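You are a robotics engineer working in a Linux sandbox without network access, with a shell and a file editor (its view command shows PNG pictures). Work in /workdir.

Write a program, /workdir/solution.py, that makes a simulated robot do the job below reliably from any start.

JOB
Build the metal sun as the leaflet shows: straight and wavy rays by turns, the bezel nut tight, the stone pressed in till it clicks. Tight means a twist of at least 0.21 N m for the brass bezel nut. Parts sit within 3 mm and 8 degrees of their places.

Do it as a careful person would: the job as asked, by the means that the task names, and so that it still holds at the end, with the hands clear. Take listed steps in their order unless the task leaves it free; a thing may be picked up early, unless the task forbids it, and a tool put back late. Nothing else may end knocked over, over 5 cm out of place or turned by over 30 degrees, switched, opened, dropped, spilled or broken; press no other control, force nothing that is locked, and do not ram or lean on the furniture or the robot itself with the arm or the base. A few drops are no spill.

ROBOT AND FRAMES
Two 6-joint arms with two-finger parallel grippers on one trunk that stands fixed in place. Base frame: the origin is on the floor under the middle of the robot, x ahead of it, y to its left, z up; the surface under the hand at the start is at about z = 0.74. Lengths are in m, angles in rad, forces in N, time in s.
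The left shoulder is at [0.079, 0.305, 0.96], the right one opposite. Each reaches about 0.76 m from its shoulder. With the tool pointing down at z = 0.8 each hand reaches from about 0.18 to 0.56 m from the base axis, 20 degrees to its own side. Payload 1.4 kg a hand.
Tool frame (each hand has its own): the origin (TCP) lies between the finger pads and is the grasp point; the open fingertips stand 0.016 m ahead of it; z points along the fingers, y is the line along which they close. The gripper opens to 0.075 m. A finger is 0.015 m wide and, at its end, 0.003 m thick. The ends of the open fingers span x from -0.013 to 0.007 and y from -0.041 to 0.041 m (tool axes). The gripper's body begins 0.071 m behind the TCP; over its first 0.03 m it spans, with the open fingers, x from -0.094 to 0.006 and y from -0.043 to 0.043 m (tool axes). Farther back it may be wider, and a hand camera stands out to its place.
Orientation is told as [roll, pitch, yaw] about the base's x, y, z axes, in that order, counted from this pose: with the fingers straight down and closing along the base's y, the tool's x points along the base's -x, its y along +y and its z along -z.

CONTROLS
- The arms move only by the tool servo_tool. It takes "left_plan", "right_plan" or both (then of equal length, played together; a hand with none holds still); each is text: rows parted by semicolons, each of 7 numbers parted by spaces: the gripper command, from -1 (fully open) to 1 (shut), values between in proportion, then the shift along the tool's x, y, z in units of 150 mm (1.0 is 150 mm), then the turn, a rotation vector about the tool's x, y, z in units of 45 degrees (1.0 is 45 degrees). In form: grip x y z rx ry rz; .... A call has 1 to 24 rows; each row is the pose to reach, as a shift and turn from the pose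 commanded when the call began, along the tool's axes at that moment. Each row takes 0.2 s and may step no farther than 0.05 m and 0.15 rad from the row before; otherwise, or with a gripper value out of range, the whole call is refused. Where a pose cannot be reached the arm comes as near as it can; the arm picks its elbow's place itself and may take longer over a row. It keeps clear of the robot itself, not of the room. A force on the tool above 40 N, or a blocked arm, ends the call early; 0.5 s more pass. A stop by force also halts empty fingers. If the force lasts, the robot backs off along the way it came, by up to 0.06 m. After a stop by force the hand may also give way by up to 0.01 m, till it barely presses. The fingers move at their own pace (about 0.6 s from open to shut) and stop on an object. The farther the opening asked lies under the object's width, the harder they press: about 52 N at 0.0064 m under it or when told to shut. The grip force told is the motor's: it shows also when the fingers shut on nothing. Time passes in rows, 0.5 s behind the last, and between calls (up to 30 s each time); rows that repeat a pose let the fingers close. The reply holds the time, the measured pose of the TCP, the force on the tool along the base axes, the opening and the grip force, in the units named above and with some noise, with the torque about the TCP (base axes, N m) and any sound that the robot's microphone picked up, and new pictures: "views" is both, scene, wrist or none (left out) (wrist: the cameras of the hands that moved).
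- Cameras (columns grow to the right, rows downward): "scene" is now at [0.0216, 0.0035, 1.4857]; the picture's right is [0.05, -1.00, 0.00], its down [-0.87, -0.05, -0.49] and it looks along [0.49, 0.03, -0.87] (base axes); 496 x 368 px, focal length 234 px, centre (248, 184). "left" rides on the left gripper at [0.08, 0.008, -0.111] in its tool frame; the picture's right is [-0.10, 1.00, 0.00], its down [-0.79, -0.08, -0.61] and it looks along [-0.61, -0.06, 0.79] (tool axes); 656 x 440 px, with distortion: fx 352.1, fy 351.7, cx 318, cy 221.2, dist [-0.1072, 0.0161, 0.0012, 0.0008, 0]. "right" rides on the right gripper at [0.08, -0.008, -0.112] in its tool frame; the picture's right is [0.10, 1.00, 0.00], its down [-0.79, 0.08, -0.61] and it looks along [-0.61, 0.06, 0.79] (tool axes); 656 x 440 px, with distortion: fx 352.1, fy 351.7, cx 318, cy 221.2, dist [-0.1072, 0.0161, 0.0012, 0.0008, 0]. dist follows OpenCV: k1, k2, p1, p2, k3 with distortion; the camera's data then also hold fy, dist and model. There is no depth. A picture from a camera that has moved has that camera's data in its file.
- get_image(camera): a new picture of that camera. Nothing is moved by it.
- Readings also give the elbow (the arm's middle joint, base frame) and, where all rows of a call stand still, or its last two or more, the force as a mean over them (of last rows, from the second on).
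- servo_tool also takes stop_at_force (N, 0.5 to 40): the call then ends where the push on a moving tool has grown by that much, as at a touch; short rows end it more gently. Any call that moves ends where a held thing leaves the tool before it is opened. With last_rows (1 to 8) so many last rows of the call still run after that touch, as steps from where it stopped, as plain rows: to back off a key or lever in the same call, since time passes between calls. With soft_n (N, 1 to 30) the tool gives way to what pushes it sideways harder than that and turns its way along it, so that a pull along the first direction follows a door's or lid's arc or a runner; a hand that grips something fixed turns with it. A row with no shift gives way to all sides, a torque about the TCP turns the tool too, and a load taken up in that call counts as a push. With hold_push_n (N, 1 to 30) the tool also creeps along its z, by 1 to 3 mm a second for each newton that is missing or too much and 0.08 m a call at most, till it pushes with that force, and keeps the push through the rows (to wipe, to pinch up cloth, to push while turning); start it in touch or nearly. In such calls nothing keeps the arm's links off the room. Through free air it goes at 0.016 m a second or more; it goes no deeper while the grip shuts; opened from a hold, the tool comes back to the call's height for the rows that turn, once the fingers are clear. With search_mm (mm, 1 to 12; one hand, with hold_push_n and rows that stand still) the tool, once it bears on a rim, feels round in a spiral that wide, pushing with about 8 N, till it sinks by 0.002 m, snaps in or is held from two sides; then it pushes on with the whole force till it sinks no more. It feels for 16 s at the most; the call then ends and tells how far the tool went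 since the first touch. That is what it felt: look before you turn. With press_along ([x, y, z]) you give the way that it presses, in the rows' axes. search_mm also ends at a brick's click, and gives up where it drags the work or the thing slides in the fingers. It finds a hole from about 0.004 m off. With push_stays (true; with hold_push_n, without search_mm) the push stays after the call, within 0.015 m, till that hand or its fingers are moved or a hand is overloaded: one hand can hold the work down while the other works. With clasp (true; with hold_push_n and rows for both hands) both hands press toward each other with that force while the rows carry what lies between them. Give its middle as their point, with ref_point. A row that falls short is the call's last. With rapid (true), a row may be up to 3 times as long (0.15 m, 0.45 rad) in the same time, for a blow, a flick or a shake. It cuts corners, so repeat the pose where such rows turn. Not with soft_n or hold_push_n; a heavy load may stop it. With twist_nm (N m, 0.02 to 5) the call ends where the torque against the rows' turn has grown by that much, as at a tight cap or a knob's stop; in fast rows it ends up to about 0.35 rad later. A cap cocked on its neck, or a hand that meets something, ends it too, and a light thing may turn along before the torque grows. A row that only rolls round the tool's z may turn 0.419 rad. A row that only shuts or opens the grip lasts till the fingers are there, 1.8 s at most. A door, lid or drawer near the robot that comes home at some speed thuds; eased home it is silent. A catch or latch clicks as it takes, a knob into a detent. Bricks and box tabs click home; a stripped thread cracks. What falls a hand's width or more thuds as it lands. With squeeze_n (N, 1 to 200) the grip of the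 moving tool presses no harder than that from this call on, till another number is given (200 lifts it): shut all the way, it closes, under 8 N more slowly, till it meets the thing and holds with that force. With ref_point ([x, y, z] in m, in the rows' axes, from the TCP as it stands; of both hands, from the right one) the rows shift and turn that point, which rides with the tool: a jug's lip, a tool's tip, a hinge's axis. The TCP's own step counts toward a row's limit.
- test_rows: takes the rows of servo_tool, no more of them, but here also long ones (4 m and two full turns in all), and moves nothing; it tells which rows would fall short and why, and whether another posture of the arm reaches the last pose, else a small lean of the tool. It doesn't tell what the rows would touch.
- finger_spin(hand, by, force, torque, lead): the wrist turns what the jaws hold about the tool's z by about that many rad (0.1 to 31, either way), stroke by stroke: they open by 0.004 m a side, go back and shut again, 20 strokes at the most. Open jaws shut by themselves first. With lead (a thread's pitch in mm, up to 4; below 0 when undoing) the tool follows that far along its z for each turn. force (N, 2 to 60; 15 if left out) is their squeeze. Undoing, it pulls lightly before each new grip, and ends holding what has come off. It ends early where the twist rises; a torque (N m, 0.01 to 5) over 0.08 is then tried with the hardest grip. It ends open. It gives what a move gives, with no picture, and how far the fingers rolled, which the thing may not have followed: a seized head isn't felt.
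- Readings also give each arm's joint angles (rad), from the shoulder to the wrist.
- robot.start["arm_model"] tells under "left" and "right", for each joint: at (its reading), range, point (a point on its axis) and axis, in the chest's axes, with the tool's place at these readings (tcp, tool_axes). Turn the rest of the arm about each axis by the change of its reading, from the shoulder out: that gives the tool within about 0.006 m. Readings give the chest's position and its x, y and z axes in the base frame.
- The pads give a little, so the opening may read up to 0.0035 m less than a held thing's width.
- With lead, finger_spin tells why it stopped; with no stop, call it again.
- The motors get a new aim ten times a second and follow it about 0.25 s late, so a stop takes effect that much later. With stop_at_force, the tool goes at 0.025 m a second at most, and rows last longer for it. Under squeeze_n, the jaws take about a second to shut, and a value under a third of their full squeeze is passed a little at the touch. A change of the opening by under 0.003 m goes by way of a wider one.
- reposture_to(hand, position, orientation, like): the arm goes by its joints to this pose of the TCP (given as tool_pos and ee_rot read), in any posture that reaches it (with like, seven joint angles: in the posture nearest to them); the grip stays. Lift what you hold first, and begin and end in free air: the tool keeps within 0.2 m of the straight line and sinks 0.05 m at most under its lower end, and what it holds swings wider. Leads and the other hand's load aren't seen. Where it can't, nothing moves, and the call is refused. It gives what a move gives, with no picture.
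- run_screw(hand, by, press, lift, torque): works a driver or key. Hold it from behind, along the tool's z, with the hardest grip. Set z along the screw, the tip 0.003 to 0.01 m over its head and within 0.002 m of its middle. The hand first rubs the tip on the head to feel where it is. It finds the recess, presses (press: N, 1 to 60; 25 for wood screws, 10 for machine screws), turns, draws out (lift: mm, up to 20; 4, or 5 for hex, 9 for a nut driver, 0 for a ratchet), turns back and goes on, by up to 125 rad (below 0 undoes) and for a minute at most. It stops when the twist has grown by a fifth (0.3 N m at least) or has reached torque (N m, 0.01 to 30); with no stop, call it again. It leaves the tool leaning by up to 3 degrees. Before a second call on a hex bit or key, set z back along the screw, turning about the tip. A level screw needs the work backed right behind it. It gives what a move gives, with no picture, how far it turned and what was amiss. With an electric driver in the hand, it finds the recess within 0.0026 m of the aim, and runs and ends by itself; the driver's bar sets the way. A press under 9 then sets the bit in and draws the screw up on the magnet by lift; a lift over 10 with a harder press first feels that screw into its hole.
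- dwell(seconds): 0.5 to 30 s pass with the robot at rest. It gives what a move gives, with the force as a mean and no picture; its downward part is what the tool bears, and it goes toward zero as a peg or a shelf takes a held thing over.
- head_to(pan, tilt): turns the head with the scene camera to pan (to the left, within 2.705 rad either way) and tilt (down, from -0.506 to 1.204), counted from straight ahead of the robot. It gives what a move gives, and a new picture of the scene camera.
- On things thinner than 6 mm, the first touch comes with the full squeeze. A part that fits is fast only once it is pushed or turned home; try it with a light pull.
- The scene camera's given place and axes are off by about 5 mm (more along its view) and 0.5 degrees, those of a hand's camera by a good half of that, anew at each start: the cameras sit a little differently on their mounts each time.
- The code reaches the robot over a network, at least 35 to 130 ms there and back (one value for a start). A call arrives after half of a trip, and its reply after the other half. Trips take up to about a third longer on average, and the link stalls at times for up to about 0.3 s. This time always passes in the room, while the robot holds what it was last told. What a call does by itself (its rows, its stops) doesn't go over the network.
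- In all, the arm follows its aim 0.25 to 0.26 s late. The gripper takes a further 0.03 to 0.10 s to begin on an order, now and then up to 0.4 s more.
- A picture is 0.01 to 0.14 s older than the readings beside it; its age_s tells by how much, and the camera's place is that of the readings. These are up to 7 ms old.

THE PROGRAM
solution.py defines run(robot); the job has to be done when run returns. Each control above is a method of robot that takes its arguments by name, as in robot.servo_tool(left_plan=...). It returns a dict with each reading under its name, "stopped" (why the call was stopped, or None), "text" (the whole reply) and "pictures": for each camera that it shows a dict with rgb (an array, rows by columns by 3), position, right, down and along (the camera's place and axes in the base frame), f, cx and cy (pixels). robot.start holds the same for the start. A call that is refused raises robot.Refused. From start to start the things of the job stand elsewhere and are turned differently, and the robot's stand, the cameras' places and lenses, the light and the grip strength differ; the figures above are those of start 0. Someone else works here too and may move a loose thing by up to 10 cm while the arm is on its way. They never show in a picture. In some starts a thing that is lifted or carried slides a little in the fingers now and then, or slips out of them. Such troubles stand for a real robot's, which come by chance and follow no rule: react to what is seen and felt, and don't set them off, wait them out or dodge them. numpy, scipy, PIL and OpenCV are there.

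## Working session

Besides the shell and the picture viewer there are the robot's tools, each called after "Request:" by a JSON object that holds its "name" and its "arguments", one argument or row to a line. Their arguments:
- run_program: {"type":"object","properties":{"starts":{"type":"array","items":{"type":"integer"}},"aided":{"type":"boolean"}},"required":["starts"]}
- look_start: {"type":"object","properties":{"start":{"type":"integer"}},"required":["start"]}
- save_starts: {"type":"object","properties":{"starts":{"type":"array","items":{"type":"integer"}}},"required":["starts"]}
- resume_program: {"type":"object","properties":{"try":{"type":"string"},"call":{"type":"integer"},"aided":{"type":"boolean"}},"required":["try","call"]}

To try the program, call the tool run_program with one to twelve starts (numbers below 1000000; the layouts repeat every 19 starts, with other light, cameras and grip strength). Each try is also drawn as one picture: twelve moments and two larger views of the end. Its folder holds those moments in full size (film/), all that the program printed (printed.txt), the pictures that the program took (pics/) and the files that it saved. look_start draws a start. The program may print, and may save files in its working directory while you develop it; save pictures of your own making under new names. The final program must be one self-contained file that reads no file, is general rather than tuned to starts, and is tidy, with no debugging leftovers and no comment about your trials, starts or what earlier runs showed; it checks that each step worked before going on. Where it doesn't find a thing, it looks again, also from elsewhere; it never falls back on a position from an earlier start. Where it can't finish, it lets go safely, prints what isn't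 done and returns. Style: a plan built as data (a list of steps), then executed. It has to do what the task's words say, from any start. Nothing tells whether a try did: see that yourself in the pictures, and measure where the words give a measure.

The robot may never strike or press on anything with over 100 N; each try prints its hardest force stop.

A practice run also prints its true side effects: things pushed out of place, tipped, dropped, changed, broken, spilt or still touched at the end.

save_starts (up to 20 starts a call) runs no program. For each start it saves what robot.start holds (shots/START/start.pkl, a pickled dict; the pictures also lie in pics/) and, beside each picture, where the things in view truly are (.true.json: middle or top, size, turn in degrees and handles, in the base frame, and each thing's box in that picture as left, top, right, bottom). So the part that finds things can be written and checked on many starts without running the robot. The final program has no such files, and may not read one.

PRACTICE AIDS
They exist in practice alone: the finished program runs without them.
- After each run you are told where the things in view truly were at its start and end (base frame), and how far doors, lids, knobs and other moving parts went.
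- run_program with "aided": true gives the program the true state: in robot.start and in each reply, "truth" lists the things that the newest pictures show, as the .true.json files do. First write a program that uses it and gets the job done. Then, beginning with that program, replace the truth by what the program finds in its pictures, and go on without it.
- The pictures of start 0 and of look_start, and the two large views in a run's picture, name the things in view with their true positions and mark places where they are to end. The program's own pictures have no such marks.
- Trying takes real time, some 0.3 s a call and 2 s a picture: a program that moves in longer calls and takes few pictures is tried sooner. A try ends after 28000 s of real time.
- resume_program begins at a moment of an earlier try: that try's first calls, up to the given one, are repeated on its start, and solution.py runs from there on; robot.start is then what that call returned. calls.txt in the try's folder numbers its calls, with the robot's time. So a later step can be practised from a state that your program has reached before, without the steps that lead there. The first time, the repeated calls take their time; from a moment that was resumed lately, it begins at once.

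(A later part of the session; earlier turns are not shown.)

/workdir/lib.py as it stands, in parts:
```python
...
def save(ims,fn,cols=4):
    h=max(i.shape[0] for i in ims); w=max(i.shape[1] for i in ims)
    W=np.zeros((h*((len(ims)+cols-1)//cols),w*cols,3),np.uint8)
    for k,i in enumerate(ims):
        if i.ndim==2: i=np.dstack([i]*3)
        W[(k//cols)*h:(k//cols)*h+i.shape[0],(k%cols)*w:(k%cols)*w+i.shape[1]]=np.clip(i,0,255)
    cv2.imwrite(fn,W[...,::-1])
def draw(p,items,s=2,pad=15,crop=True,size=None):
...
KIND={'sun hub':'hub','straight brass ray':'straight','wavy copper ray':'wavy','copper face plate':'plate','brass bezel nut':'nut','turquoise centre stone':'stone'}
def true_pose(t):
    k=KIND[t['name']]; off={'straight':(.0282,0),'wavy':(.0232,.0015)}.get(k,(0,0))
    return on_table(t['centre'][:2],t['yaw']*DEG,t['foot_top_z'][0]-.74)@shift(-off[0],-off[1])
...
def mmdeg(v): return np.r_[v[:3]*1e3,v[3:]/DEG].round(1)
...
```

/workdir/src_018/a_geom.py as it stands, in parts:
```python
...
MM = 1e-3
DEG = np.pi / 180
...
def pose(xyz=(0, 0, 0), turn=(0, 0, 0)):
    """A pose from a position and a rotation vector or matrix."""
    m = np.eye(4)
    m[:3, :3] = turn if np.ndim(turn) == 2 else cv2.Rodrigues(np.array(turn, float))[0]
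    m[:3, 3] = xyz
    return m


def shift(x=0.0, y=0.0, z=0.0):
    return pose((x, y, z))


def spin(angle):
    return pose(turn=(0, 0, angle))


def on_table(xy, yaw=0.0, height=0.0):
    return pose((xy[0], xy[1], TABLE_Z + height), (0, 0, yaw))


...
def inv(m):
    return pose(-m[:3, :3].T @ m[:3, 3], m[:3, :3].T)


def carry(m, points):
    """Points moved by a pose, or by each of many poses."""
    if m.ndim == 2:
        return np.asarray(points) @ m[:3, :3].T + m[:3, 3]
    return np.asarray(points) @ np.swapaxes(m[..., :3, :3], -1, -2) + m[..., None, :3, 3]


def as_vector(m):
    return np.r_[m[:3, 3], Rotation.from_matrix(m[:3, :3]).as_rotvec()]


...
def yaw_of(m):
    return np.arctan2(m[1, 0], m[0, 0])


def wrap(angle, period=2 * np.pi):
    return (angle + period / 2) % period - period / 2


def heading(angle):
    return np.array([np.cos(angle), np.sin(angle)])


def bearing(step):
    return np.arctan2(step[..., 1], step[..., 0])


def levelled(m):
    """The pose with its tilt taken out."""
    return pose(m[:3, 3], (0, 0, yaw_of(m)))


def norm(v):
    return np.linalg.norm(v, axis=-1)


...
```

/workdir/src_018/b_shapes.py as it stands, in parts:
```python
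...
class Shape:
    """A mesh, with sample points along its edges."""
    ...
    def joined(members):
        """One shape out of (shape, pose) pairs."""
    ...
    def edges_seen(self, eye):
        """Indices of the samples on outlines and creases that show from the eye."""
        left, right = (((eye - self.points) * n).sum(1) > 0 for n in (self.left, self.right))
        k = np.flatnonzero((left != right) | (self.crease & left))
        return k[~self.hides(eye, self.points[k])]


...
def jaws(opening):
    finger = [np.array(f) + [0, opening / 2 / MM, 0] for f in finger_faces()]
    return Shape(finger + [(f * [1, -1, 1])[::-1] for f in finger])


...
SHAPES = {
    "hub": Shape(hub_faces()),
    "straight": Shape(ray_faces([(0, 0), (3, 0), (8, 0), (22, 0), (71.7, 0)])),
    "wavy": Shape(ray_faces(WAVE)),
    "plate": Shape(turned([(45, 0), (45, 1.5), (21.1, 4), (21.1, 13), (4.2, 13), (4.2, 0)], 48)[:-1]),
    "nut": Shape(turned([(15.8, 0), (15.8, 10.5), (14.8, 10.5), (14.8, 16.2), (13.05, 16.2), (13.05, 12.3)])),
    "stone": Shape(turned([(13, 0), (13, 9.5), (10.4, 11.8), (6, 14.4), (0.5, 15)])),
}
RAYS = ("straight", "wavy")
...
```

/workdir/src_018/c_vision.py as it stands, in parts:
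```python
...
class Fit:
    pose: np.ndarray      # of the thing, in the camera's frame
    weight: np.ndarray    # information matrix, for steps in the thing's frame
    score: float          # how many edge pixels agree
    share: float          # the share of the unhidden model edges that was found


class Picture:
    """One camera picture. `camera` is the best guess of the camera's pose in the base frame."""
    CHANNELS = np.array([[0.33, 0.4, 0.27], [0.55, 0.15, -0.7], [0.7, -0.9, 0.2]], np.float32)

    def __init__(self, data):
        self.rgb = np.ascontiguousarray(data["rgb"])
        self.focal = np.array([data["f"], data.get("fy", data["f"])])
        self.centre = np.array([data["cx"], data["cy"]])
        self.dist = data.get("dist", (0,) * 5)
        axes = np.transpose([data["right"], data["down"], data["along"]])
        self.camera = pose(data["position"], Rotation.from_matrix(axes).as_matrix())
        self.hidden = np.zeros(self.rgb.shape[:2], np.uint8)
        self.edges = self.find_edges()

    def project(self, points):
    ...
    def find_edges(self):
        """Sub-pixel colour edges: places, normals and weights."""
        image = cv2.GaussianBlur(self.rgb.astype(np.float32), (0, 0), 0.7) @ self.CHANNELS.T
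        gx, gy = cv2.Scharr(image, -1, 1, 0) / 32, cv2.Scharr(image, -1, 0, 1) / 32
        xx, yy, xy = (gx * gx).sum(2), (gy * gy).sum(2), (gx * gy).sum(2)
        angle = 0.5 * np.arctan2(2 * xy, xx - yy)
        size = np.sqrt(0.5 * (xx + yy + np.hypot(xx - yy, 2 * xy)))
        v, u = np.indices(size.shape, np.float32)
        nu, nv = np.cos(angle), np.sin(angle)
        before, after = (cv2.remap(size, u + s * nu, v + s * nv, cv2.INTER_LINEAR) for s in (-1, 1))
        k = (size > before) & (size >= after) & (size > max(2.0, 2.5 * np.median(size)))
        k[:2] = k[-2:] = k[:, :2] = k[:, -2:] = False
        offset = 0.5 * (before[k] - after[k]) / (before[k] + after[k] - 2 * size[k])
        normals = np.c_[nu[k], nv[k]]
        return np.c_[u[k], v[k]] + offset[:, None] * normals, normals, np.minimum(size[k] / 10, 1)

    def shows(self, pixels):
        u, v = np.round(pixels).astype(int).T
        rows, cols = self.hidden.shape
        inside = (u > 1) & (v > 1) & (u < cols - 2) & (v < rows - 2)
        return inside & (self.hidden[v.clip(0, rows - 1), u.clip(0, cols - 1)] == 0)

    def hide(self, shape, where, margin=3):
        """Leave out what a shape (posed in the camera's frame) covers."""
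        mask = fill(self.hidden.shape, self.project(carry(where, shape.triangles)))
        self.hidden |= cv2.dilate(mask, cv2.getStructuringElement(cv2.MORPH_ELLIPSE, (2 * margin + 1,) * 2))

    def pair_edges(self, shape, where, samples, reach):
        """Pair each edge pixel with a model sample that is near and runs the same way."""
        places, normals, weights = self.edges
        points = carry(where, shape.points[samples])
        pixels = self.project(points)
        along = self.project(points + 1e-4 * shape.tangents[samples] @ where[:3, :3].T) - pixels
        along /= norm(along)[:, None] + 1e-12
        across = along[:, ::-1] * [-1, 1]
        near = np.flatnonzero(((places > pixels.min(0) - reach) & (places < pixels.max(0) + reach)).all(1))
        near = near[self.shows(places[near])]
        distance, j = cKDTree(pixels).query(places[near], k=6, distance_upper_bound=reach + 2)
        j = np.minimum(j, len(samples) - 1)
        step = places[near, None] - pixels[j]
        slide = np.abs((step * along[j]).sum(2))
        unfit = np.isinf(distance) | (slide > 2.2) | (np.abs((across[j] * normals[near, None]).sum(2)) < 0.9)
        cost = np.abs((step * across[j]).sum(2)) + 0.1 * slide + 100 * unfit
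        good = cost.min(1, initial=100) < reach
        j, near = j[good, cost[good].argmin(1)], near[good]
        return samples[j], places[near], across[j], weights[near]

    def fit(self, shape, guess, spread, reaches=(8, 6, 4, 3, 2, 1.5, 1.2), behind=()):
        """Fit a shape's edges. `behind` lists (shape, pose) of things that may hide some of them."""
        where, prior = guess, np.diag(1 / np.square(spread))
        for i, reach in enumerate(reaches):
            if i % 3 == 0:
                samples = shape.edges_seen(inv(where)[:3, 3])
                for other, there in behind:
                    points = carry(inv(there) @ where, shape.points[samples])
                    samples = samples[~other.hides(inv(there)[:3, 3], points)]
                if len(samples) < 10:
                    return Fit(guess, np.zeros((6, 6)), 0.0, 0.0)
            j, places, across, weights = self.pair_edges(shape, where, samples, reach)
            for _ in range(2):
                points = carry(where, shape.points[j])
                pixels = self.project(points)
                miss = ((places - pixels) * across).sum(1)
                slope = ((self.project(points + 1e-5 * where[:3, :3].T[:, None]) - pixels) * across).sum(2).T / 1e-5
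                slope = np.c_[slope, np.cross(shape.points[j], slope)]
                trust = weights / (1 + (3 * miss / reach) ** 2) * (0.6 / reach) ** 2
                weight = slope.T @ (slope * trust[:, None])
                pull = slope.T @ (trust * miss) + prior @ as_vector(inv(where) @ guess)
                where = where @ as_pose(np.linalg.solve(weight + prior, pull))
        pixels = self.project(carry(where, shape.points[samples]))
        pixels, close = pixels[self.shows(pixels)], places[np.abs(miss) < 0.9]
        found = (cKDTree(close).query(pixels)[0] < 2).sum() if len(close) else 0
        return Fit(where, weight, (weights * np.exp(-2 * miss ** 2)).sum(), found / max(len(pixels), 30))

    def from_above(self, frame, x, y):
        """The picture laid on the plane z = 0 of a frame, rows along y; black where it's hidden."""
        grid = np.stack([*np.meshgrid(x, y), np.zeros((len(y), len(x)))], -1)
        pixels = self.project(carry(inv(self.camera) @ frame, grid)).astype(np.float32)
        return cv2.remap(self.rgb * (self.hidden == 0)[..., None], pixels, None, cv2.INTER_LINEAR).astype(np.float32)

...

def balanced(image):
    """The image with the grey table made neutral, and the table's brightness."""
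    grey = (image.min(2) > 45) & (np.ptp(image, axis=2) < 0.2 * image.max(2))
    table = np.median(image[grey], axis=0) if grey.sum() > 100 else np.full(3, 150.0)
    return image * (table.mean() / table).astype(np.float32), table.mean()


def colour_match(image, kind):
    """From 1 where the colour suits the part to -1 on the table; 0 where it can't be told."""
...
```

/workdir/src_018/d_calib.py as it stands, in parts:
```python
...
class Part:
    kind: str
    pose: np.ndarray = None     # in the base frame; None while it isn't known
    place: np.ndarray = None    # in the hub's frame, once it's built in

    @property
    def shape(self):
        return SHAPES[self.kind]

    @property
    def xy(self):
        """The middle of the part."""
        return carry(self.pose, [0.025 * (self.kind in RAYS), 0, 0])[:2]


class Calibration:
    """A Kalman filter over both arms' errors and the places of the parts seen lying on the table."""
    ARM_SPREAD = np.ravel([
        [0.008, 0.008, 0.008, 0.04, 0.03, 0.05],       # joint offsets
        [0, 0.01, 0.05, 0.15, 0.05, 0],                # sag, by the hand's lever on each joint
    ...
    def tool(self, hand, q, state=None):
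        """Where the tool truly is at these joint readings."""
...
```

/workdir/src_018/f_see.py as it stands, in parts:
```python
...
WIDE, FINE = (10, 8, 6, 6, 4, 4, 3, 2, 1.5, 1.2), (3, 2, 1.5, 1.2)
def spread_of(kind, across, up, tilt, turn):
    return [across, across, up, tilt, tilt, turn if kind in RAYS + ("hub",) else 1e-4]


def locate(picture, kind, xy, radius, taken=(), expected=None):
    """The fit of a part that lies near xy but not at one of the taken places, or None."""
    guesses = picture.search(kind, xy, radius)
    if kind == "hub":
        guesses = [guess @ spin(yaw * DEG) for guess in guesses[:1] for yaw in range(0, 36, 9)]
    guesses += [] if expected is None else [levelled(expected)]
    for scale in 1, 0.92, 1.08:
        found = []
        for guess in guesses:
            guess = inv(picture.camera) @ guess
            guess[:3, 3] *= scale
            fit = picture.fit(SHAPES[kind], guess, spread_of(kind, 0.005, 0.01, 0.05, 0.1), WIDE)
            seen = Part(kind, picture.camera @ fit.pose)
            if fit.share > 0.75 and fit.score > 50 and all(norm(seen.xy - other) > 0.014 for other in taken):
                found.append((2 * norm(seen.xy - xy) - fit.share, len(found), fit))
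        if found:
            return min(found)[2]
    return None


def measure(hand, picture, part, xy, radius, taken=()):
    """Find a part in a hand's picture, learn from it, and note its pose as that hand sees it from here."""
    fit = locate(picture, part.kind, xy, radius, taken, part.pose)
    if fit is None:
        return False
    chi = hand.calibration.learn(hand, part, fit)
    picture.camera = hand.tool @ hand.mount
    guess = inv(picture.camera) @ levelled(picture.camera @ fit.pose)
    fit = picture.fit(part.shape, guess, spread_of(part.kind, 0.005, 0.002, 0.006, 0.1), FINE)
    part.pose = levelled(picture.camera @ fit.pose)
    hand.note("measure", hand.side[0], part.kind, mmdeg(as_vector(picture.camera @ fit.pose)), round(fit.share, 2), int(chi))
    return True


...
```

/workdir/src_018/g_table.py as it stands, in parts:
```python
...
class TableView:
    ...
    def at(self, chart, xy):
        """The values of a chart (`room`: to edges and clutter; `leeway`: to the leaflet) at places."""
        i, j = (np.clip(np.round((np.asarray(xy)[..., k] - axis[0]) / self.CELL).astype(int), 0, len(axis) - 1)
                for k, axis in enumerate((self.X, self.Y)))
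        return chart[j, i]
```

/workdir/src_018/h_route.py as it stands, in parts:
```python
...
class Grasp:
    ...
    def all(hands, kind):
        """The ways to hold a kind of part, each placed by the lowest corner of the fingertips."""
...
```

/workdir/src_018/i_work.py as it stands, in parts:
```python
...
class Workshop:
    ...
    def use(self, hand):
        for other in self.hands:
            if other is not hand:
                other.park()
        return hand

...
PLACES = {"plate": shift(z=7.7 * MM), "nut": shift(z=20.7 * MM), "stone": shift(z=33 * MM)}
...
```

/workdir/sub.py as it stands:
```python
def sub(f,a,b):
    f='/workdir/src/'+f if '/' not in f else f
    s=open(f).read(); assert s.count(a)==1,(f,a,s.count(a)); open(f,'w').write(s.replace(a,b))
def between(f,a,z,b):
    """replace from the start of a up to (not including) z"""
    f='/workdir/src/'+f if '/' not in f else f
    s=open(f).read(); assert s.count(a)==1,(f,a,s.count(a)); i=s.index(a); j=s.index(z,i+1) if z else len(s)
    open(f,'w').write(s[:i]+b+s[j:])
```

```bash
cd /workdir && python - <<'E'
from sub import *
f='c_vision.py'
sub(f,'''        self.hidden = np.zeros(self.rgb.shape[:2], np.uint8)
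''','''        self.hidden = np.zeros(self.rgb.shape[:2], np.uint8)    # what the hand and its load cover
        self.known = self.hidden.copy()                         # what is accounted for
''')
between(f,'    def hide(self','    def pair_edges','''    def mask(self, shape, where, margin):
        """The pixels that a shape (posed in the camera's frame) covers."""
        mask = fill(self.hidden.shape, self.project(carry(where, shape.triangles)))
        return cv2.dilate(mask, cv2.getStructuringElement(cv2.MORPH_ELLIPSE, (2 * margin + 1,) * 2))

    def hide(self, shape, where):
        self.hidden |= self.mask(shape, where, 3)

    def explain(self, shape, where):
        """Leave out the edges and the colour of a known thing, so that what lies on it stands out."""
        pixels = self.project(carry(where, shape.points[shape.edges_seen(inv(where)[:3, 3])]))
        keep = cKDTree(pixels).query(self.edges[0])[0] > 2.0
        self.edges = tuple(values[keep] for values in self.edges)
        self.known |= self.mask(shape, where, 1)

''')
sub(f,'''        """Fit a shape's edges. `behind` lists (shape, pose) of things that may hide some of them."""
        where, prior = guess, np.diag(1 / np.square(spread))
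''','''        """Fit a shape's edges; spread holds the guess's deviations, or its covariance.

        `behind` lists (shape, pose) of things that may hide some of the edges.
        """
        where, prior = guess, np.linalg.inv(spread if np.ndim(spread) == 2 else np.diag(np.square(spread)))
''')
sub(f,'''    share: float          # the share of the unhidden model edges that was found
''','''    share: float          # the share of the unhidden model edges that was found

    @property
    def merit(self):
        return self.score * self.share
''')
sub(f,'''        image = cv2.GaussianBlur(self.rgb.astype(np.float32), (0, 0), 0.7) @ self.CHANNELS.T
        gx, gy = cv2.Scharr(image, -1, 1, 0) / 32, cv2.Scharr(image, -1, 0, 1) / 32
        xx, yy, xy = (gx * gx).sum(2), (gy * gy).sum(2), (gx * gy).sum(2)
        angle = 0.5 * np.arctan2(2 * xy, xx - yy)
        size = np.sqrt(0.5 * (xx + yy + np.hypot(xx - yy, 2 * xy)))
''','''        size, angle = gradients(self.rgb)
''')
sub(f,'''    CHANNELS = np.array([[0.33, 0.4, 0.27], [0.55, 0.15, -0.7], [0.7, -0.9, 0.2]], np.float32)

''','''
''')
between(f,'    def from_above','def balanced','''    def from_above(self, frame, x, y, image=None):
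        """The picture, or an image like it, laid on the plane z = 0 of a frame, with its rows along y."""
        grid = np.stack([*np.meshgrid(x, y), np.zeros((len(y), len(x)))], -1)
        pixels = self.project(carry(inv(self.camera) @ frame, grid)).astype(np.float32)
        return cv2.remap(self.rgb if image is None else image, pixels, None, cv2.INTER_LINEAR).astype(np.float32)

    def evidence(self, kind, plane, steps):
        """Three charts of a plane: how well the colour suits a kind of part, and which way edges run (two)."""
        image = self.from_above(plane, steps, steps)
        fresh = self.from_above(plane, steps, steps, np.float32(self.hidden | self.known == 0))
        marks, (u, v) = np.zeros(self.hidden.shape, np.float32), np.round(self.edges[0]).astype(int).T
        marks[v, u] = self.edges[2] * (self.hidden[v, u] == 0)
        strength, angle = self.from_above(plane, steps, steps, cv2.dilate(marks, None)), gradients(image)[1]
        runs = cv2.GaussianBlur(np.dstack([np.cos(2 * angle), np.sin(2 * angle)]) * -strength[..., None], (0, 0), 1)
        return np.dstack([colour_match(image, kind) * fresh, 2 * runs])

    def search(self, kind, shape, attitudes, xy, radius, height=0.0, by_edges=False):
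        """The likeliest distinct poses (base frame) of a shape that rests near xy in one of these attitudes."""
        middle = (shape.corners.min(0) + shape.corners.max(0)) / 2 * (kind in RAYS)
        size = norm(shape.corners - middle).max()
        cell = MM if radius + size < 0.1 else 1.5 * MM
        half, play = int(size / cell) + 14, int(radius / cell)
        plane = on_table(xy, height=height + 6 * MM)
        evidence = self.evidence(kind, plane, np.arange(-half - play, half + play + 1) * cell)
        eye, found = (inv(plane) @ self.camera)[:3, 3], []
        for attitude in attitudes:
            place = attitude @ pose(-middle)
            place[2, 3] -= carry(place, shape.corners)[:, 2].min() + 6 * MM
            template = imprint(shape, place, eye, half, cell, by_edges)
            scores = cv2.matchTemplate(evidence[..., :template.shape[2]], template, cv2.TM_CCORR)
            for _ in range(2):
                _, score, _, peak = cv2.minMaxLoc(scores)
                found.append((score, plane @ shift(*(np.array(peak) - play) * cell) @ place))
                cv2.circle(scores, peak, int(0.02 / cell), -2, -1)
        distinct = []
        for score, place in sorted(found, key=lambda f: -f[0])[:60]:
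            steps = [as_vector(inv(place) @ other) for other in distinct]
            if score > 0.5 and all(norm(s[:3]) > 0.012 or norm(s[3:]) > 0.3 for s in steps):
                distinct.append(place)
        return distinct


def gradients(rgb):
    """The steepness of the colour's change at each pixel, and its direction."""
    channels = np.array([[0.33, 0.4, 0.27], [0.55, 0.15, -0.7], [0.7, -0.9, 0.2]], np.float32)
    image = cv2.GaussianBlur(rgb.astype(np.float32), (0, 0), 0.7) @ channels.T
    gx, gy = cv2.Scharr(image, -1, 1, 0) / 32, cv2.Scharr(image, -1, 0, 1) / 32
    xx, yy, xy = (gx * gx).sum(2), (gy * gy).sum(2), (gx * gy).sum(2)
    return np.sqrt(0.5 * (xx + yy + np.hypot(xx - yy, 2 * xy))), 0.5 * np.arctan2(2 * xy, xx - yy)


def fill(size, triangles):
    mask = np.zeros(size, np.uint8)
    for triangle in np.round(triangles * 16).astype(np.int32):
        cv2.fillConvexPoly(mask, triangle, 1, shift=4)
    return mask


def imprint(shape, place, eye, half, cell, with_edges):
    """What a shape adds to the charts of Picture.evidence, as a template."""
    def cast(points):
        points = carry(place, points)
        return (eye[:2] + (points[..., :2] - eye[:2]) * eye[2] / (eye[2] - points[..., 2:])) / cell + half

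    body = fill((2 * half + 1,) * 2, cast(shape.triangles)).astype(np.float32)
    ring = cv2.dilate(body, np.ones((9, 9))) - body
    template = np.dstack([body / body.sum() - ring / ring.sum()] + [0 * body] * 2 * with_edges)
    if with_edges:
        k = shape.edges_seen(carry(inv(place), eye))
        cells = cast(shape.points[k])
        angle = bearing(cast(shape.points[k] + 1e-4 * shape.tangents[k]) - cells)
        u, v = np.round(cells).astype(int).clip(0, 2 * half).T
        np.add.at(template[..., 1:], (v, u), heading(2 * angle).T / len(k))
    return template


''')
E
cat v/tc.log | grep -v Trouble
```

```text
(no output)
```

```bash
cd /workdir && sleep 500; cat v/tc.log | grep -v Trouble; ls v/set*
```

```text
The sun is built: the nut is tightened with 0.37 N m, and the stone has clicked.
018_start7 172
The sun is built: the nut is tightened with 0.35 N m, and the stone has clicked.
018_start4 204
018_start6 ended IndexError('list index out of range')
018_start6 97
The sun is built: the nut is tightened with 0.39 N m, and the stone has clicked.
018_start10 165
Not done: put a straight ray into pocket 3; put a wavy ray into pocket 8; put a wavy ray into pocket 10; put the face plate on; start the bezel nut on the stud; screw the bezel nut tight; set the stone on the bezel; press the stone in till it clicks; look the finished sun over.
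018_start5 156
Not done: put a wavy ray into pocket 2; put a wavy ray into pocket 4; put a wavy ray into pocket 6; put a wavy ray into pocket 8; put a wavy ray into pocket 10; put the face plate on; start the bezel nut on the stud; screw the bezel nut tight; set the stone on the bezel; press the stone in till it clicks; look the finished sun over.
018_start11 69
Not done: set the stone on the bezel; press the stone in till it clicks; look the finished sun over.
018_start9 184
Not done: set the hub where it can be worked on; put a straight ray into pocket 1; put a straight ray into pocket 3; put a straight ray into pocket 5; put a straight ray into pocket 7; put a straight ray into pocket 9; put a wavy ray into pocket 2; put a wavy ray into pocket 4; put a wavy ray into pocket 6; put a wavy ray into pocket 8; put a wavy ray into pocket 10; put the face plate on; start the bezel nut on the stud; screw the bezel nut tight; set the stone on the bezel; press the stone in till it clicks; look the finished sun over.
018_start15 199
The sun is built: the nut is tightened with 0.37 N m, and the stone has clicked.
018_start12 155
v/set_018_start10.pkl
v/set_018_start11.pkl
v/set_018_start12.pkl
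v/set_018_start15.pkl
v/set_018_start4.pkl
v/set_018_start5.pkl
v/set_018_start6.pkl
v/set_018_start7.pkl
v/set_018_start9.pkl
```

```bash
cd /workdir && cat >> lib.py <<'E'
def sightings(what,runs='*'):
    for f in sorted(glob.glob(f'v/set_018_start{runs}.pkl')):
        S=[e for e in pickle.load(open(f,'rb')) if e['what'] in what]; L=pickle.load(open(f'runs/{S[0]["run"]}/log.pkl','rb'))
        for e in S:
            e['data']=L[e['call']][2]['pictures'][e['side']]; e['truth']=L[e['call']][2]['truth']; yield e
def pic_of(e):
    p=Picture(e['data']); p.camera=e['camera']; p.hide(jaws(e['width']),inv(e['mount'])); return p
def sun_of(e): return Shape.joined([(SHAPES['hub'],np.eye(4))]+[(SHAPES[k],m) for k,m in e['built']])
E
cat > tf.py <<'E'
# held + sun: relative error against truth, anchored vs loose
from lib import *
import collections
R=collections.defaultdict(list); prev=None
for e in sightings(('held','sun')):
    if e['what']=='held':
        prev=e
        if e['first']: anchor=e['held'][1]
        continue
    if not prev or prev['call']!=e['call'] or not e['ok'] or 'after' not in prev: continue
    kind=prev['held'][0]; sh=SHAPES[kind]; p=pic_of(e); g=inv(e['mount'])@anchor
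    A=p.fit(sh,g,spread_of(kind,0.002,0.0004,0.004,0.15),WIDE); B=inv(e['mount'])@prev['after']
    hub=p.camera@e['after']; T=[t for t in e['truth'] if KIND.get(t['name'])==kind]; H=[t for t in e['truth'] if KIND.get(t['name'])=='hub']
    if not T or not H: continue
    off={'straight':(.0282,0,.0053),'wavy':(.0232,.0015,.0053),'plate':(0,0,.0065),'nut':(0,0,.008),'stone':(0,0,.0075)}[kind]
    row=[]
    for M in A.pose,B:
        c=carry(p.camera@M,off)-hub[:3,3]; t=min(T,key=lambda t:norm(np.subtract(t['centre'][:2],H[0]['centre'][:2])-c[:2]))
        err=c-(np.array(t['centre'])-[*H[0]['centre'][:2],.74]); tool=p.camera@inv(e['mount']); fwd=-tool[:2,0]/norm(tool[:2,0])
        row+=[err[:2]@fwd*1e3,err[:2]@[-fwd[1],fwd[0]]*1e3,err[2]*1e3]
    R[kind+('B' if kind in RAYS and anchor[0,0]>0 else '')].append(row+[A.share,A.score/p.fit(sh,B,spread_of(kind,0.004,0.003,0.03,0.15),FINE).score])
for k,v in R.items():
    v=np.array(v); print(k,len(v),'\n med',np.median(v,0).round(2),'\n 5% ',np.percentile(v,5,axis=0).round(2),'\n 95%',np.percentile(v,95,axis=0).round(2))
E
python tf.py
```

```text
Traceback (most recent call last):
  File "/workdir/tf.py", line 5, in <module>
    for e in sightings(('held','sun')):
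             ~~~~~~~~~^^^^^^^^^^^^^^^^
  File "/workdir/lib.py", line 34, in sightings
    S=[e for e in pickle.load(open(f,'rb')) if e['what'] in what]; L=pickle.load(open(f'runs/{S[0]["run"]}/log.pkl','rb'))
                                                                                              ~^^^
IndexError: list index out of range
```

```bash
cd /workdir && sed -i 's|L=pickle.load(open(f.runs/{S\[0\]\["run"\]}/log.pkl.,.rb.))|L=pickle.load(open(f"runs/{f[6:-4]}/log.pkl","rb"))|' lib.py && python tf.py
```

```text
straight 101 
 med [-0.69  0.15  0.38 -0.73  0.15  0.27  0.93  0.97] 
 5%  [-1.64 -1.45 -0.48 -1.49 -1.43 -0.55  0.83  0.85] 
 95% [0.09 3.63 1.35 0.01 3.54 1.04 0.98 1.  ]
straightB 53 
 med [ 0.17  0.05 -0.08 -0.21 -0.08  1.38  0.82  0.96] 
 5%  [-0.66 -4.15 -1.77 -3.39 -4.07 -6.89  0.68  0.9 ] 
 95% [1.86 2.65 1.23 2.71 2.45 6.43 0.89 0.99]
wavy 72 
 med [-0.34  0.58 -0.13 -0.54  0.57  0.03  0.93  0.98] 
 5%  [-1.15 -0.66 -0.9  -1.15 -0.51 -0.82  0.83  0.89] 
 95% [0.27 3.99 1.24 0.21 4.02 0.96 0.97 1.  ]
wavyB 39 
 med [ 0.22 -0.57 -0.44  0.31 -0.55  0.21  0.88  0.94] 
 5%  [-1.24 -3.17 -1.3  -0.3  -3.38 -0.88  0.22  0.17] 
 95% [2.   1.02 1.36 1.28 0.53 0.78 0.93 0.98]
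plate 19 
 med [ 0.32  0.14 -0.91  0.37  0.11 -0.96  0.82  0.97] 
 5%  [-0.5  -0.49 -1.39 -0.44 -0.49 -1.63  0.78  0.83] 
 95% [ 0.89  0.43 -0.22  0.87  0.44 -0.26  0.84  1.  ]
nut 18 
 med [-0.27  0.19 -0.76  1.06  0.14 -2.5   0.65  0.77] 
 5%  [-1.37 -0.42 -1.4   0.35 -0.42 -3.48  0.43  0.53] 
 95% [ 0.7   1.11  0.96  1.99  0.63 -1.91  0.7   0.9 ]
stone 17 
 med [ 1.04 -0.28 -1.67 -0.2  -0.29  0.15  0.92  0.78] 
 5%  [-0.57 -0.82 -2.75 -1.13 -0.76 -0.39  0.69  0.62] 
 95% [2.11 0.39 0.55 0.28 0.34 1.43 0.99 0.92]
```

```bash
cd /workdir && cat > tg.py <<'E'
from lib import *
ims=[]
for run in '4','7','10','12':
    E=[e for e in sightings(('sun',),run) if e['ok'] and any(k=='nut' for k,m in e['built']) and not any(k=='stone' for k,m in e['built']) and not e['held']]
    for e in (E[1],E[-2]):
        p=pic_of(e); t=[t for t in e['truth'] if 'nut' in t['name']][0]; z=t['foot_top_z'][0]-.74
        rays=Shape.joined([(SHAPES[k],m) for k,m in e['built'] if k in RAYS]); hub=p.fit(rays,e['after'],[.004,.004,.004,.02,.02,.02],FINE,[(SHAPES['plate'],e['after']@PLACES['plate'])]).pose
        print(run,e['call'],z,mmdeg(as_vector(inv(e['after'])@hub)),t['size'])
        ims.append(draw(p,[(SHAPES['nut'],hub@shift(z=z))],size=400,pad=14))
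save(ims,'v/a.png',4)
E
python tg.py
```

```text
4 540 0.027000000000000024 [ 0.  -0.   0.  -0.   0.1  0. ] [0.032, 0.032, 0.016]
4 698 0.02200000000000002 [ 0.  -0.  -0.   0.   0.1  0. ] [0.032, 0.032, 0.016]
7 502 0.027000000000000024 [ 0.   0.1 -0.2 -0.  -0.  -0. ] [0.032, 0.032, 0.016]
7 600 0.02200000000000002 [ 0.   0.2 -0.2 -0.   0.   0. ] [0.032, 0.032, 0.016]
10 487 0.027000000000000024 [-0.   0.   0.  -0.  -0.1 -0. ] [0.032, 0.032, 0.016]
10 589 0.02200000000000002 [-0.  -0.1  0.2  0.  -0.  -0. ] [0.032, 0.032, 0.016]
12 446 0.027000000000000024 [-0.  0.  0. -0.  0.  0.] [0.032, 0.032, 0.016]
12 534 0.02200000000000002 [-0.1 -0.   0.2 -0.1  0.   0. ] [0.032, 0.032, 0.016]
```

View /workdir/v/a.png

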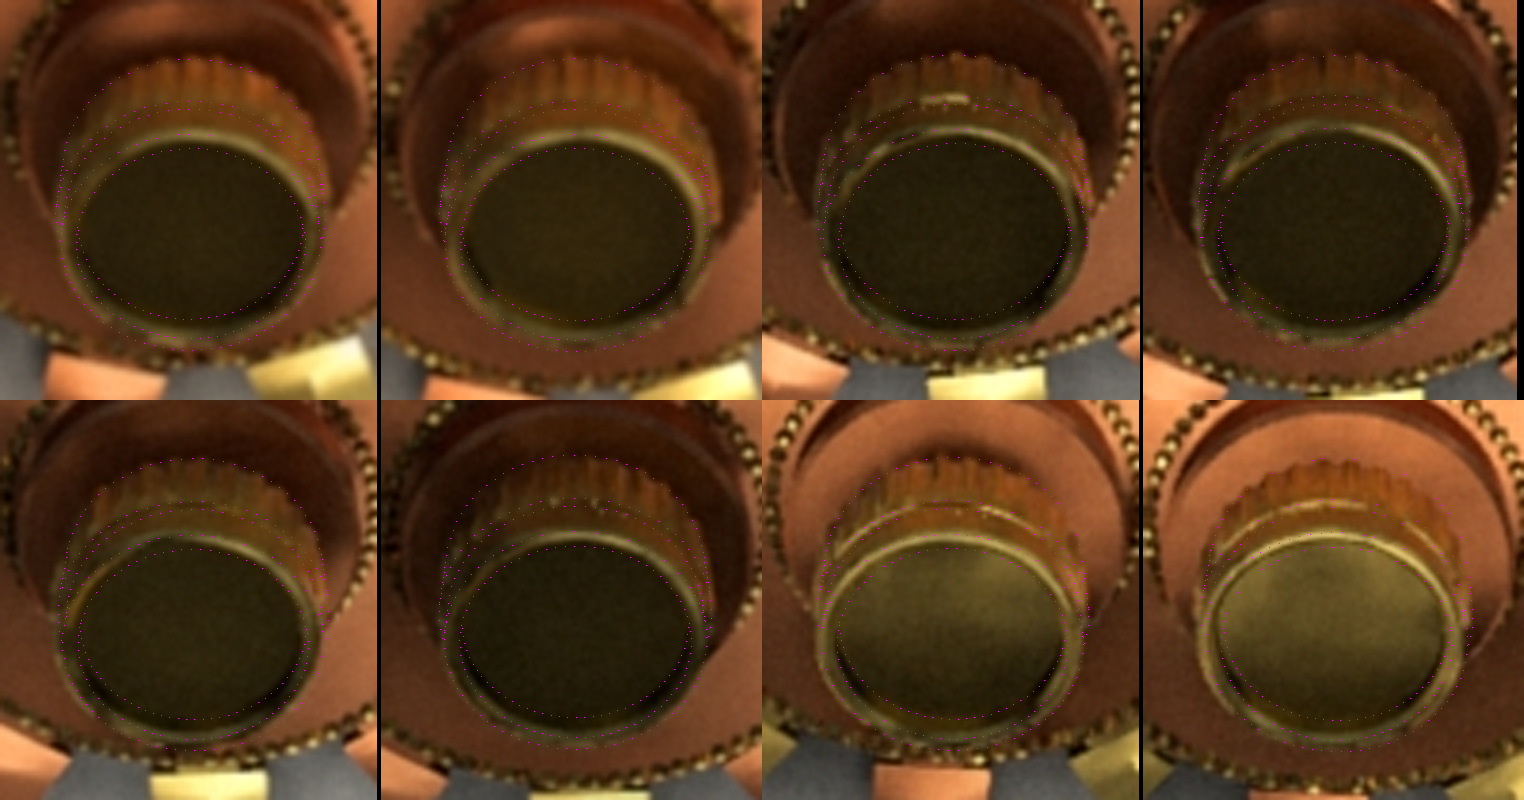

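```bash
cd /workdir && cat > th.py <<'E'
from lib import *
def acc(p,M,rs,zs):
    size,ang=gradients(p.rgb); pl,n,w=p.edges; E=np.zeros(size.shape+(2,),np.float32)
    ui,vi=np.round(pl).astype(int).T; tree=cKDTree(pl)
    eye=inv(M)[:3,3]; a0=bearing(eye); t=a0+np.arange(48)*2*np.pi/48
    Rr,Z,T=np.meshgrid(rs,zs,t); P=np.stack([Rr*np.cos(T),Rr*np.sin(T),Z],-1)*MM; Q=P+1e-4*np.stack([-np.sin(T),np.cos(T),0*T],-1)
    uv=p.project(carry(M,P)); al=p.project(carry(M,Q))-uv; al/=norm(al)[...,None]; ac=al[...,::-1]*[-1,1]
    d,j=tree.query(uv); off=((pl[j]-uv)*ac).sum(-1)
    return (d<1.3)*(np.abs((n[j]*ac).sum(-1))>.9)*np.exp(-2*off**2)*w[j]*p.shows(uv.reshape(-1,2)).reshape(d.shape)
A={k:[] for k in ('nut','plate','stone')}
G={'nut':(np.arange(11,18,.15),np.arange(-2,19,.2)),'plate':(np.arange(15,48,.3),np.arange(-2,16,.3)),'stone':(np.arange(8,15,.15),np.arange(-2,17,.2))}
for e in sightings(('sun',)):
    ks=[k for k,m in e['built']]
    if not e['ok'] or e['held'] or 'plate' not in ks or e['run'].endswith('t9') and e['call']>560: continue
    p=pic_of(e); kind='stone' if 'stone' in ks else 'nut' if 'nut' in ks else 'plate'
    t=[t for t in e['truth'] if KIND.get(t['name'])==kind][0]; z=t['centre'][2]-.74-{'nut':.008,'plate':.0065,'stone':.0075}[kind]; z=(z+t['foot_top_z'][0]-.74)/2
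    A[kind].append(acc(p,e['after']@shift(z=z),*G[kind]))
    if kind!='plate' and e['call']%3==0: A['plate'].append(acc(p,e['after']@shift(z=.0077),*G['plate']))
import matplotlib; matplotlib.use('Agg'); import matplotlib.pyplot as plt
fig,ax=plt.subplots(3,4,figsize=(17,11))
for row,(k,v) in zip(ax,A.items()):
    v=np.mean(v,0); print(k,len(A[k])); rs,zs=G[k]
    for a,(nm,sl) in zip(row,[('all',np.r_[0:48]),('near',np.r_[0:7,42:48]),('side',np.r_[9:16,33:40]),('far',np.r_[18:31])]):
        a.imshow(v[...,sl].mean(-1),origin='lower',extent=[rs[0],rs[-1],zs[0],zs[-1]],aspect='auto',vmin=0,vmax=.6); a.set_title(k+' '+nm); a.grid(alpha=.25)
plt.tight_layout(); plt.savefig('v/a.png',dpi=80)
E
python th.py
```

```text
Traceback (most recent call last):
  File "/workdir/th.py", line 19, in <module>
    import matplotlib; matplotlib.use('Agg'); import matplotlib.pyplot as plt
    ^^^^^^^^^^^^^^^^^
ModuleNotFoundError: No module named 'matplotlib'
```

View /workdir/v/a.png

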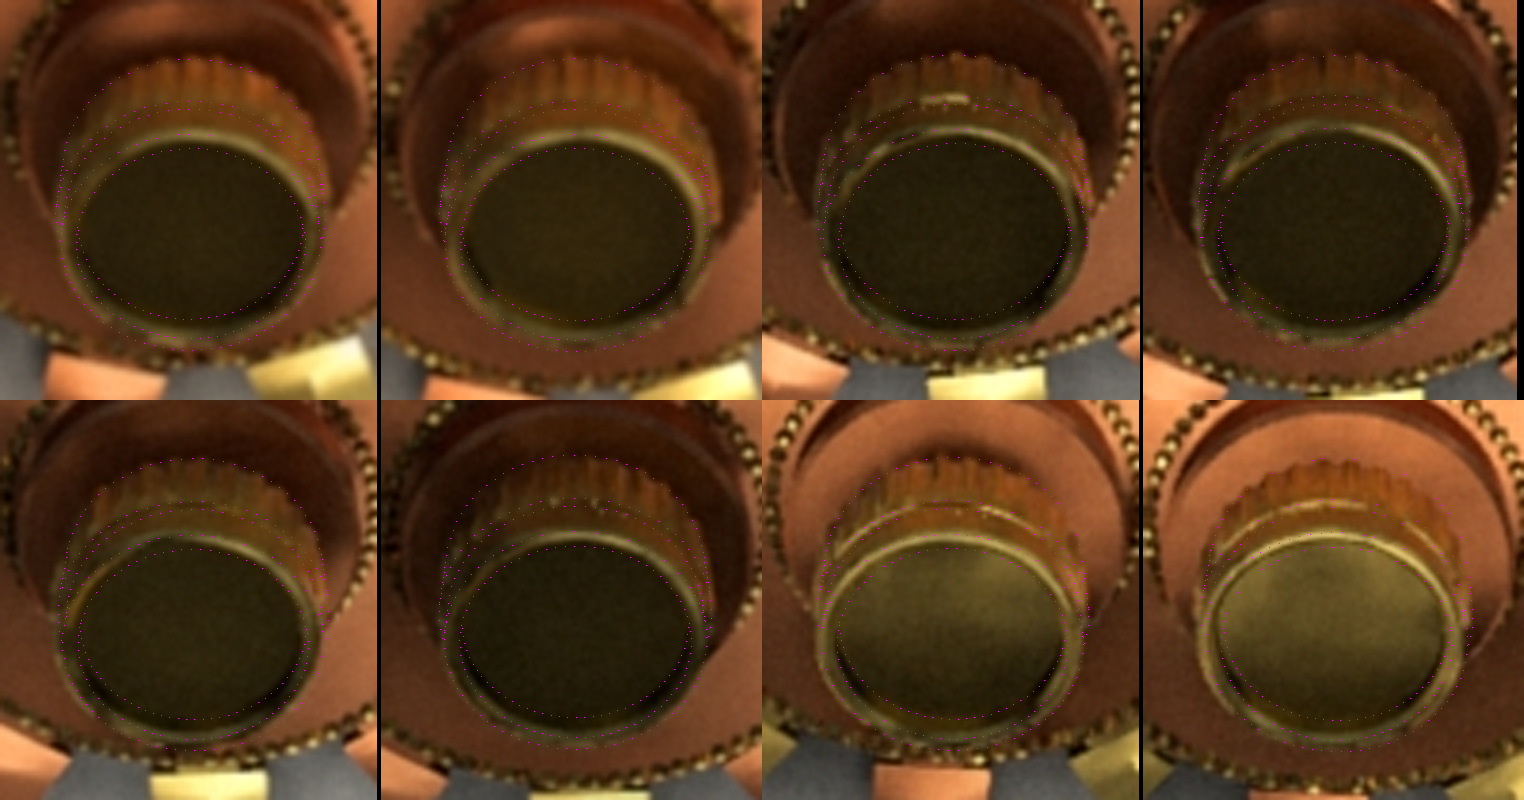

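```bash
cd /workdir && python - <<'E'
s=open('th.py').read(); s=s[:s.index('import matplotlib')]+'''ims=[]
for k,v in A.items():
    v=np.mean(v,0); print(k,len(A[k])); rs,zs=G[k]
    m=np.dstack([v[...,sl].mean(-1) for sl in (np.r_[0:7,42:48],np.r_[9:16,33:40],np.r_[18:31])])
    W,H=480,640; im=cv2.resize(np.clip(m/.5,0,1)[::-1]*255,(W,H),interpolation=cv2.INTER_LINEAR).astype(np.uint8).copy()
    for r in range(int(rs[0])+1,int(rs[-1])+1,3 if k=='plate' else 1):
        x=int((np.interp(r,rs,np.arange(len(rs)))+.5)*W/len(rs)); im[::6,x]=200; cv2.putText(im,str(r),(x,H-4),0,.45,(255,255,255),1)
    for z in range(0,int(zs[-1])+1,2):
        y=H-int((np.interp(z,zs,np.arange(len(zs)))+.5)*H/len(zs)); im[y,::6]=200; cv2.putText(im,str(z),(2,y),0,.45,(255,255,255),1)
    ims.append(im)
save(ims,'v/a.png',3)
'''
open('th.py','w').write(s)
E
python th.py
```

```text
nut 102
plate 60
stone 19
```

View /workdir/v/a.png

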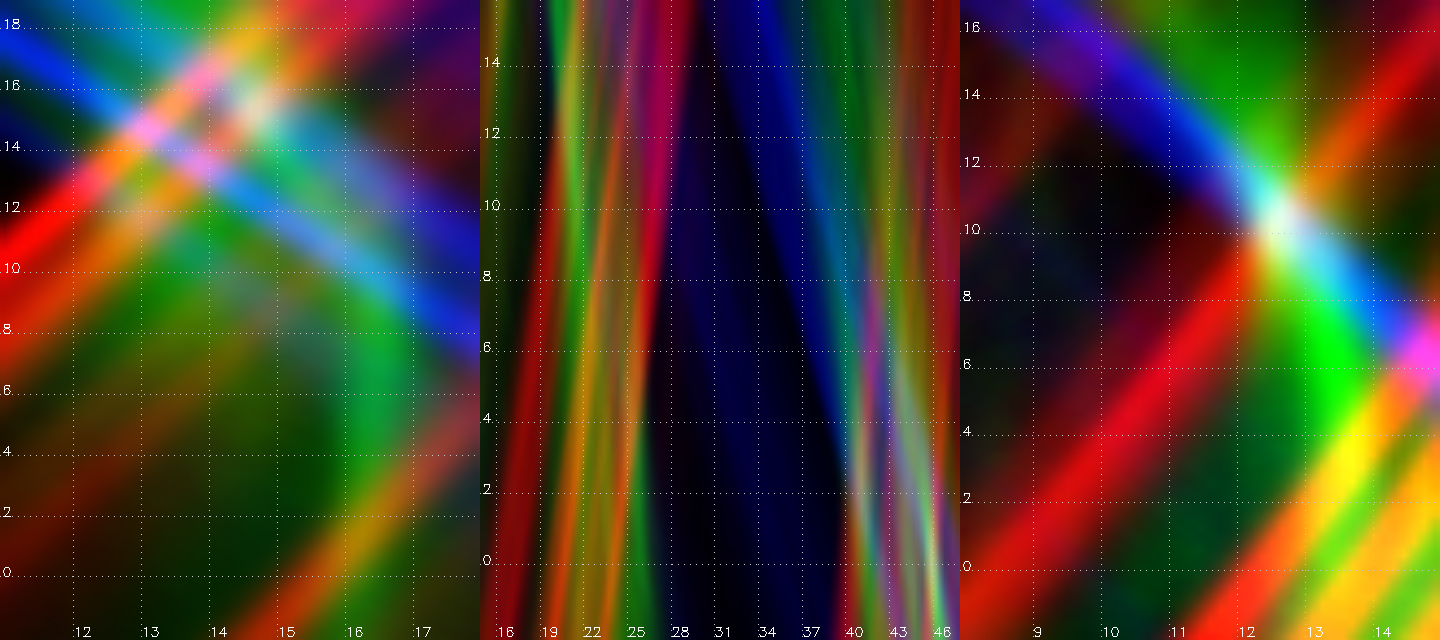

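```bash
cd /workdir && python - <<'E'
from sub import *
sub('b_shapes.py','(14.8, 10.5), (14.8, 16.2), (13.05, 16.2), (13.05, 12.3)','(14.7, 10.5), (14.7, 15.4), (13.1, 15.0), (13.1, 12.1)')
sub('b_shapes.py','(13, 0), (13, 9.5), (10.4, 11.8), (6, 14.4), (0.5, 15)','(13, 0), (12.7, 10.3), (10, 12.4), (6, 14.2), (0.5, 15)')
f='d_calib.py'
between(f,'    place: np.ndarray = None','    @property\n    def xy','''    place: np.ndarray = None    # in the hub's frame, once it's built in
    fittings: tuple = ()        # the parts that are to be built into this one

    @property
    def built(self):
        return [p for p in self.fittings if p.place is not None]

    def shape_without(self, part):
        """Its shape with what is built into it, save for one part."""
        return Shape.joined([(SHAPES[self.kind], np.eye(4))] + [(p.shape, p.place) for p in self.built if p is not part])

    @property
    def shape(self):
        return self.shape_without(None) if self.built else SHAPES[self.kind]

''')
f='f_see.py'
between(f,'def locate(','def measure(','''def attitudes(step, tilts=(0,)):
    """Turns about a part's x axis by each tilt, and then about the upright in steps (degrees)."""
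    return [spin(yaw * DEG) @ pose(turn=(tilt * DEG, 0, 0)) for tilt in tilts for yaw in range(0, 360, step)]


def locate(picture, part, xy, radius, taken=()):
    """The fit of a part that lies upright near xy but not at one of the taken places, or None."""
    kind, shape, found = part.kind, part.shape, []
    for height in None, 0.0, -0.008, 0.008, -0.018, 0.018:
        if height is None:
            guesses = [] if part.pose is None else [levelled(part.pose)]
        else:
            guesses = picture.search(kind, shape, attitudes(5 if kind in RAYS or part.built else 360), xy, radius, height)
        if kind == "hub" and not part.built:
            guesses = [guess @ spin(yaw * DEG) for guess in guesses[:1] for yaw in range(0, 36, 9)]
        for guess, reaches in itertools.product(guesses[:4], (WIDE, WIDE[4:])):
            fit = picture.fit(shape, inv(picture.camera) @ guess, spread_of(kind, 0.005, 0.01, 0.05, 0.1), reaches)
            seen = Part(kind, picture.camera @ fit.pose)
            if fit.score > 50 and all(norm(seen.xy - other) > 0.014 for other in taken):
                found.append((fit.share - 2 * norm(seen.xy - xy), len(found), fit))
        if found and max(found)[2].share > (0.9 if height is None else 0.82):
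            break
    return max(found)[2] if found and max(found)[2].share > 0.0 else None


''')
sub(f,'locate(picture, part.kind, xy, radius, taken, part.pose)','locate(picture, part, xy, radius, taken)')
E
python tf.py | tail -8
cat > ti.py <<'E'
# locate regression
import sys,collections
from lib import *
R=collections.defaultdict(list); t0=time.time(); n=0
for e in sightings(('measure',),sys.argv[1]):
    if e['run'].endswith(('t15','t11')) and e['call']>260 : continue
    p=pic_of(e); part=Part(e['kind'],e['expected']); f=locate(p,part,e['xy'],e['radius'],e['taken']); n+=1
    T=[(true_pose(t),t['tilt']) for t in e['truth'] if KIND.get(t['name'])==e['kind']]
    T=[(t,tl) for t,tl in T if norm(Part(e['kind'],t).xy-e['xy'])<e['radius']*1.2+.015 and all(norm(Part(e['kind'],t).xy-o)>.022 for o in e['taken'])]
    if f is None:
        if T: print('none',e['run'],e['call'],e['kind'],e['ok'],T[0][1])
        continue
    s=p.camera@f.pose; good=any(norm(s[:2,3]-t[:2,3])<.028 and (e['kind'] not in RAYS or abs(wrap(yaw_of(s)-yaw_of(t)))<.15) for t,_ in T)
    R[e['kind'],good].append(f.share)
    if good and f.share<.78 or not good and f.share>.5 or not good and T: print('good' if good else 'BAD ',e['run'],e['call'],e['kind'],e['ok'],round(f.share,2),int(f.score),round(s[2,3]*1e3),[tl for t,tl in T])
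print((time.time()-t0)/n,n)
for k,v in sorted(R.items()): print(k,len(v),np.percentile(v,[0,5,50,95,100]).round(2))
E
(python ti.py '[4-9]' > v/o1 2>&1 & python ti.py '[12]*' > v/o2 2>&1; wait); cat v/o1 v/o2
```

```text
nut 27 
 med [ 0.05  0.16 -0.22  1.07  0.1  -2.47  0.72  0.95] 
 5%  [-0.96 -0.5  -1.21  0.44 -0.38 -3.65  0.64  0.92] 
 95% [ 0.7   0.67  0.88  1.99  0.65 -1.56  0.89  1.  ]
stone 26 
 med [ 0.92 -0.11 -1.44  0.03 -0.08  0.15  0.85  0.85] 
 5%  [-0.66 -0.78 -2.65 -0.97 -0.78 -0.42  0.76  0.74] 
 95% [1.42 0.6  0.37 0.9  0.42 1.42 0.99 0.95]
good 018_start4 55 nut False 0.73 312 745 [0]
good 018_start4 61 nut False 0.74 185 739 [0]
BAD  018_start4 65 straight False 0.53 178 722 []
good 018_start4 67 nut False 0.76 192 739 [0]
BAD  018_start4 127 straight False 0.67 152 721 []
BAD  018_start4 258 straight False 0.66 320 755 []
good 018_start5 246 straight True 0.77 238 745 [0]
BAD  018_start5 356 straight False 0.85 195 725 [16]
good 018_start5 371 straight False 0.76 236 741 [16]
BAD  018_start5 386 straight False 0.85 193 724 [16]
BAD  018_start5 401 straight True 0.86 198 725 [16]
BAD  018_start5 403 straight False 0.63 263 729 []
good 018_start5 407 straight False 0.71 198 742 [16]
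good 018_start5 422 straight False 0.73 213 746 [16]
good 018_start5 437 straight False 0.72 216 745 [16]
good 018_start6 140 straight True 0.77 393 741 [0]
good 018_start6 149 straight True 0.76 365 739 [0]
BAD  018_start6 291 wavy False 0.51 84 758 [0]
BAD  018_start7 653 stone False 0.55 58 749 [0]
BAD  018_start9 25 straight False 0.52 177 742 []
good 018_start9 103 straight True 0.78 357 740 [0]
0.8940499507928197 316
('hub', True) 30 [0.88 0.9  0.97 0.99 0.99]
('nut', False) 2 [0.21 0.22 0.31 0.39 0.4 ]
('nut', True) 17 [0.73 0.74 0.85 0.98 0.98]
('plate', True) 14 [0.8  0.82 0.89 0.94 0.95]
('stone', False) 1 [0.55 0.55 0.55 0.55 0.55]
('stone', True) 30 [0.87 0.9  0.92 0.97 0.98]
('straight', False) 39 [0.25 0.27 0.34 0.85 0.86]
('straight', True) 100 [0.71 0.77 0.94 0.99 1.  ]
('wavy', False) 1 [0.51 0.51 0.51 0.51 0.51]
('wavy', True) 63 [0.82 0.87 0.95 0.99 1.  ]
good 018_start10 54 nut True 0.78 302 738 [0]
good 018_start10 110 straight True 0.75 282 738 [0]
BAD  018_start10 277 wavy False 0.53 104 731 []
good 018_start15 47 hub False 0.24 131 755 [0]
BAD  018_start15 71 straight False 0.64 212 727 []
BAD  018_start15 80 straight False 0.56 90 722 []
BAD  018_start15 96 straight False 0.54 205 717 []
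BAD  018_start15 105 straight False 0.55 92 722 []
BAD  018_start15 121 straight False 0.61 208 722 []
BAD  018_start15 127 straight False 0.52 114 722 []
BAD  018_start15 130 straight False 0.55 92 722 []
BAD  018_start15 132 straight False 0.59 214 766 []
BAD  018_start15 134 straight False 0.52 221 768 []
BAD  018_start15 146 straight False 0.6 227 717 []
BAD  018_start15 146 wavy False 0.51 128 725 []
BAD  018_start15 156 straight False 0.52 97 722 []
BAD  018_start15 172 straight False 0.58 220 718 []
BAD  018_start15 172 wavy False 0.5 142 755 []
BAD  018_start15 176 straight False 0.58 352 769 []
BAD  018_start15 181 straight False 0.53 93 722 []
BAD  018_start15 185 straight False 0.5 170 730 []
BAD  018_start15 197 straight False 0.6 211 717 []
BAD  018_start15 197 wavy False 0.51 121 726 []
BAD  018_start15 206 straight False 0.55 92 722 []
BAD  018_start15 210 straight False 0.51 155 719 []
good 018_start16 378 nut True 0.75 323 746 [0]
good 018_start2 460 nut True 0.76 222 740 [0]
0.9365613336314658 499
('hub', False) 11 [0.11 0.12 0.27 0.32 0.33]
('hub', True) 40 [0.24 0.92 0.97 0.99 0.99]
('nut', False) 1 [0.3 0.3 0.3 0.3 0.3]
('nut', True) 23 [0.75 0.76 0.87 0.98 0.99]
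('plate', True) 18 [0.85 0.86 0.9  0.97 0.98]
('stone', True) 20 [0.84 0.91 0.95 0.96 0.99]
('straight', False) 55 [0.21 0.27 0.41 0.6  0.64]
('straight', True) 105 [0.75 0.81 0.95 0.99 1.  ]
('wavy', False) 61 [0.14 0.22 0.33 0.5  0.53]
('wavy', True) 108 [0.83 0.9  0.95 0.99 1.  ]
```

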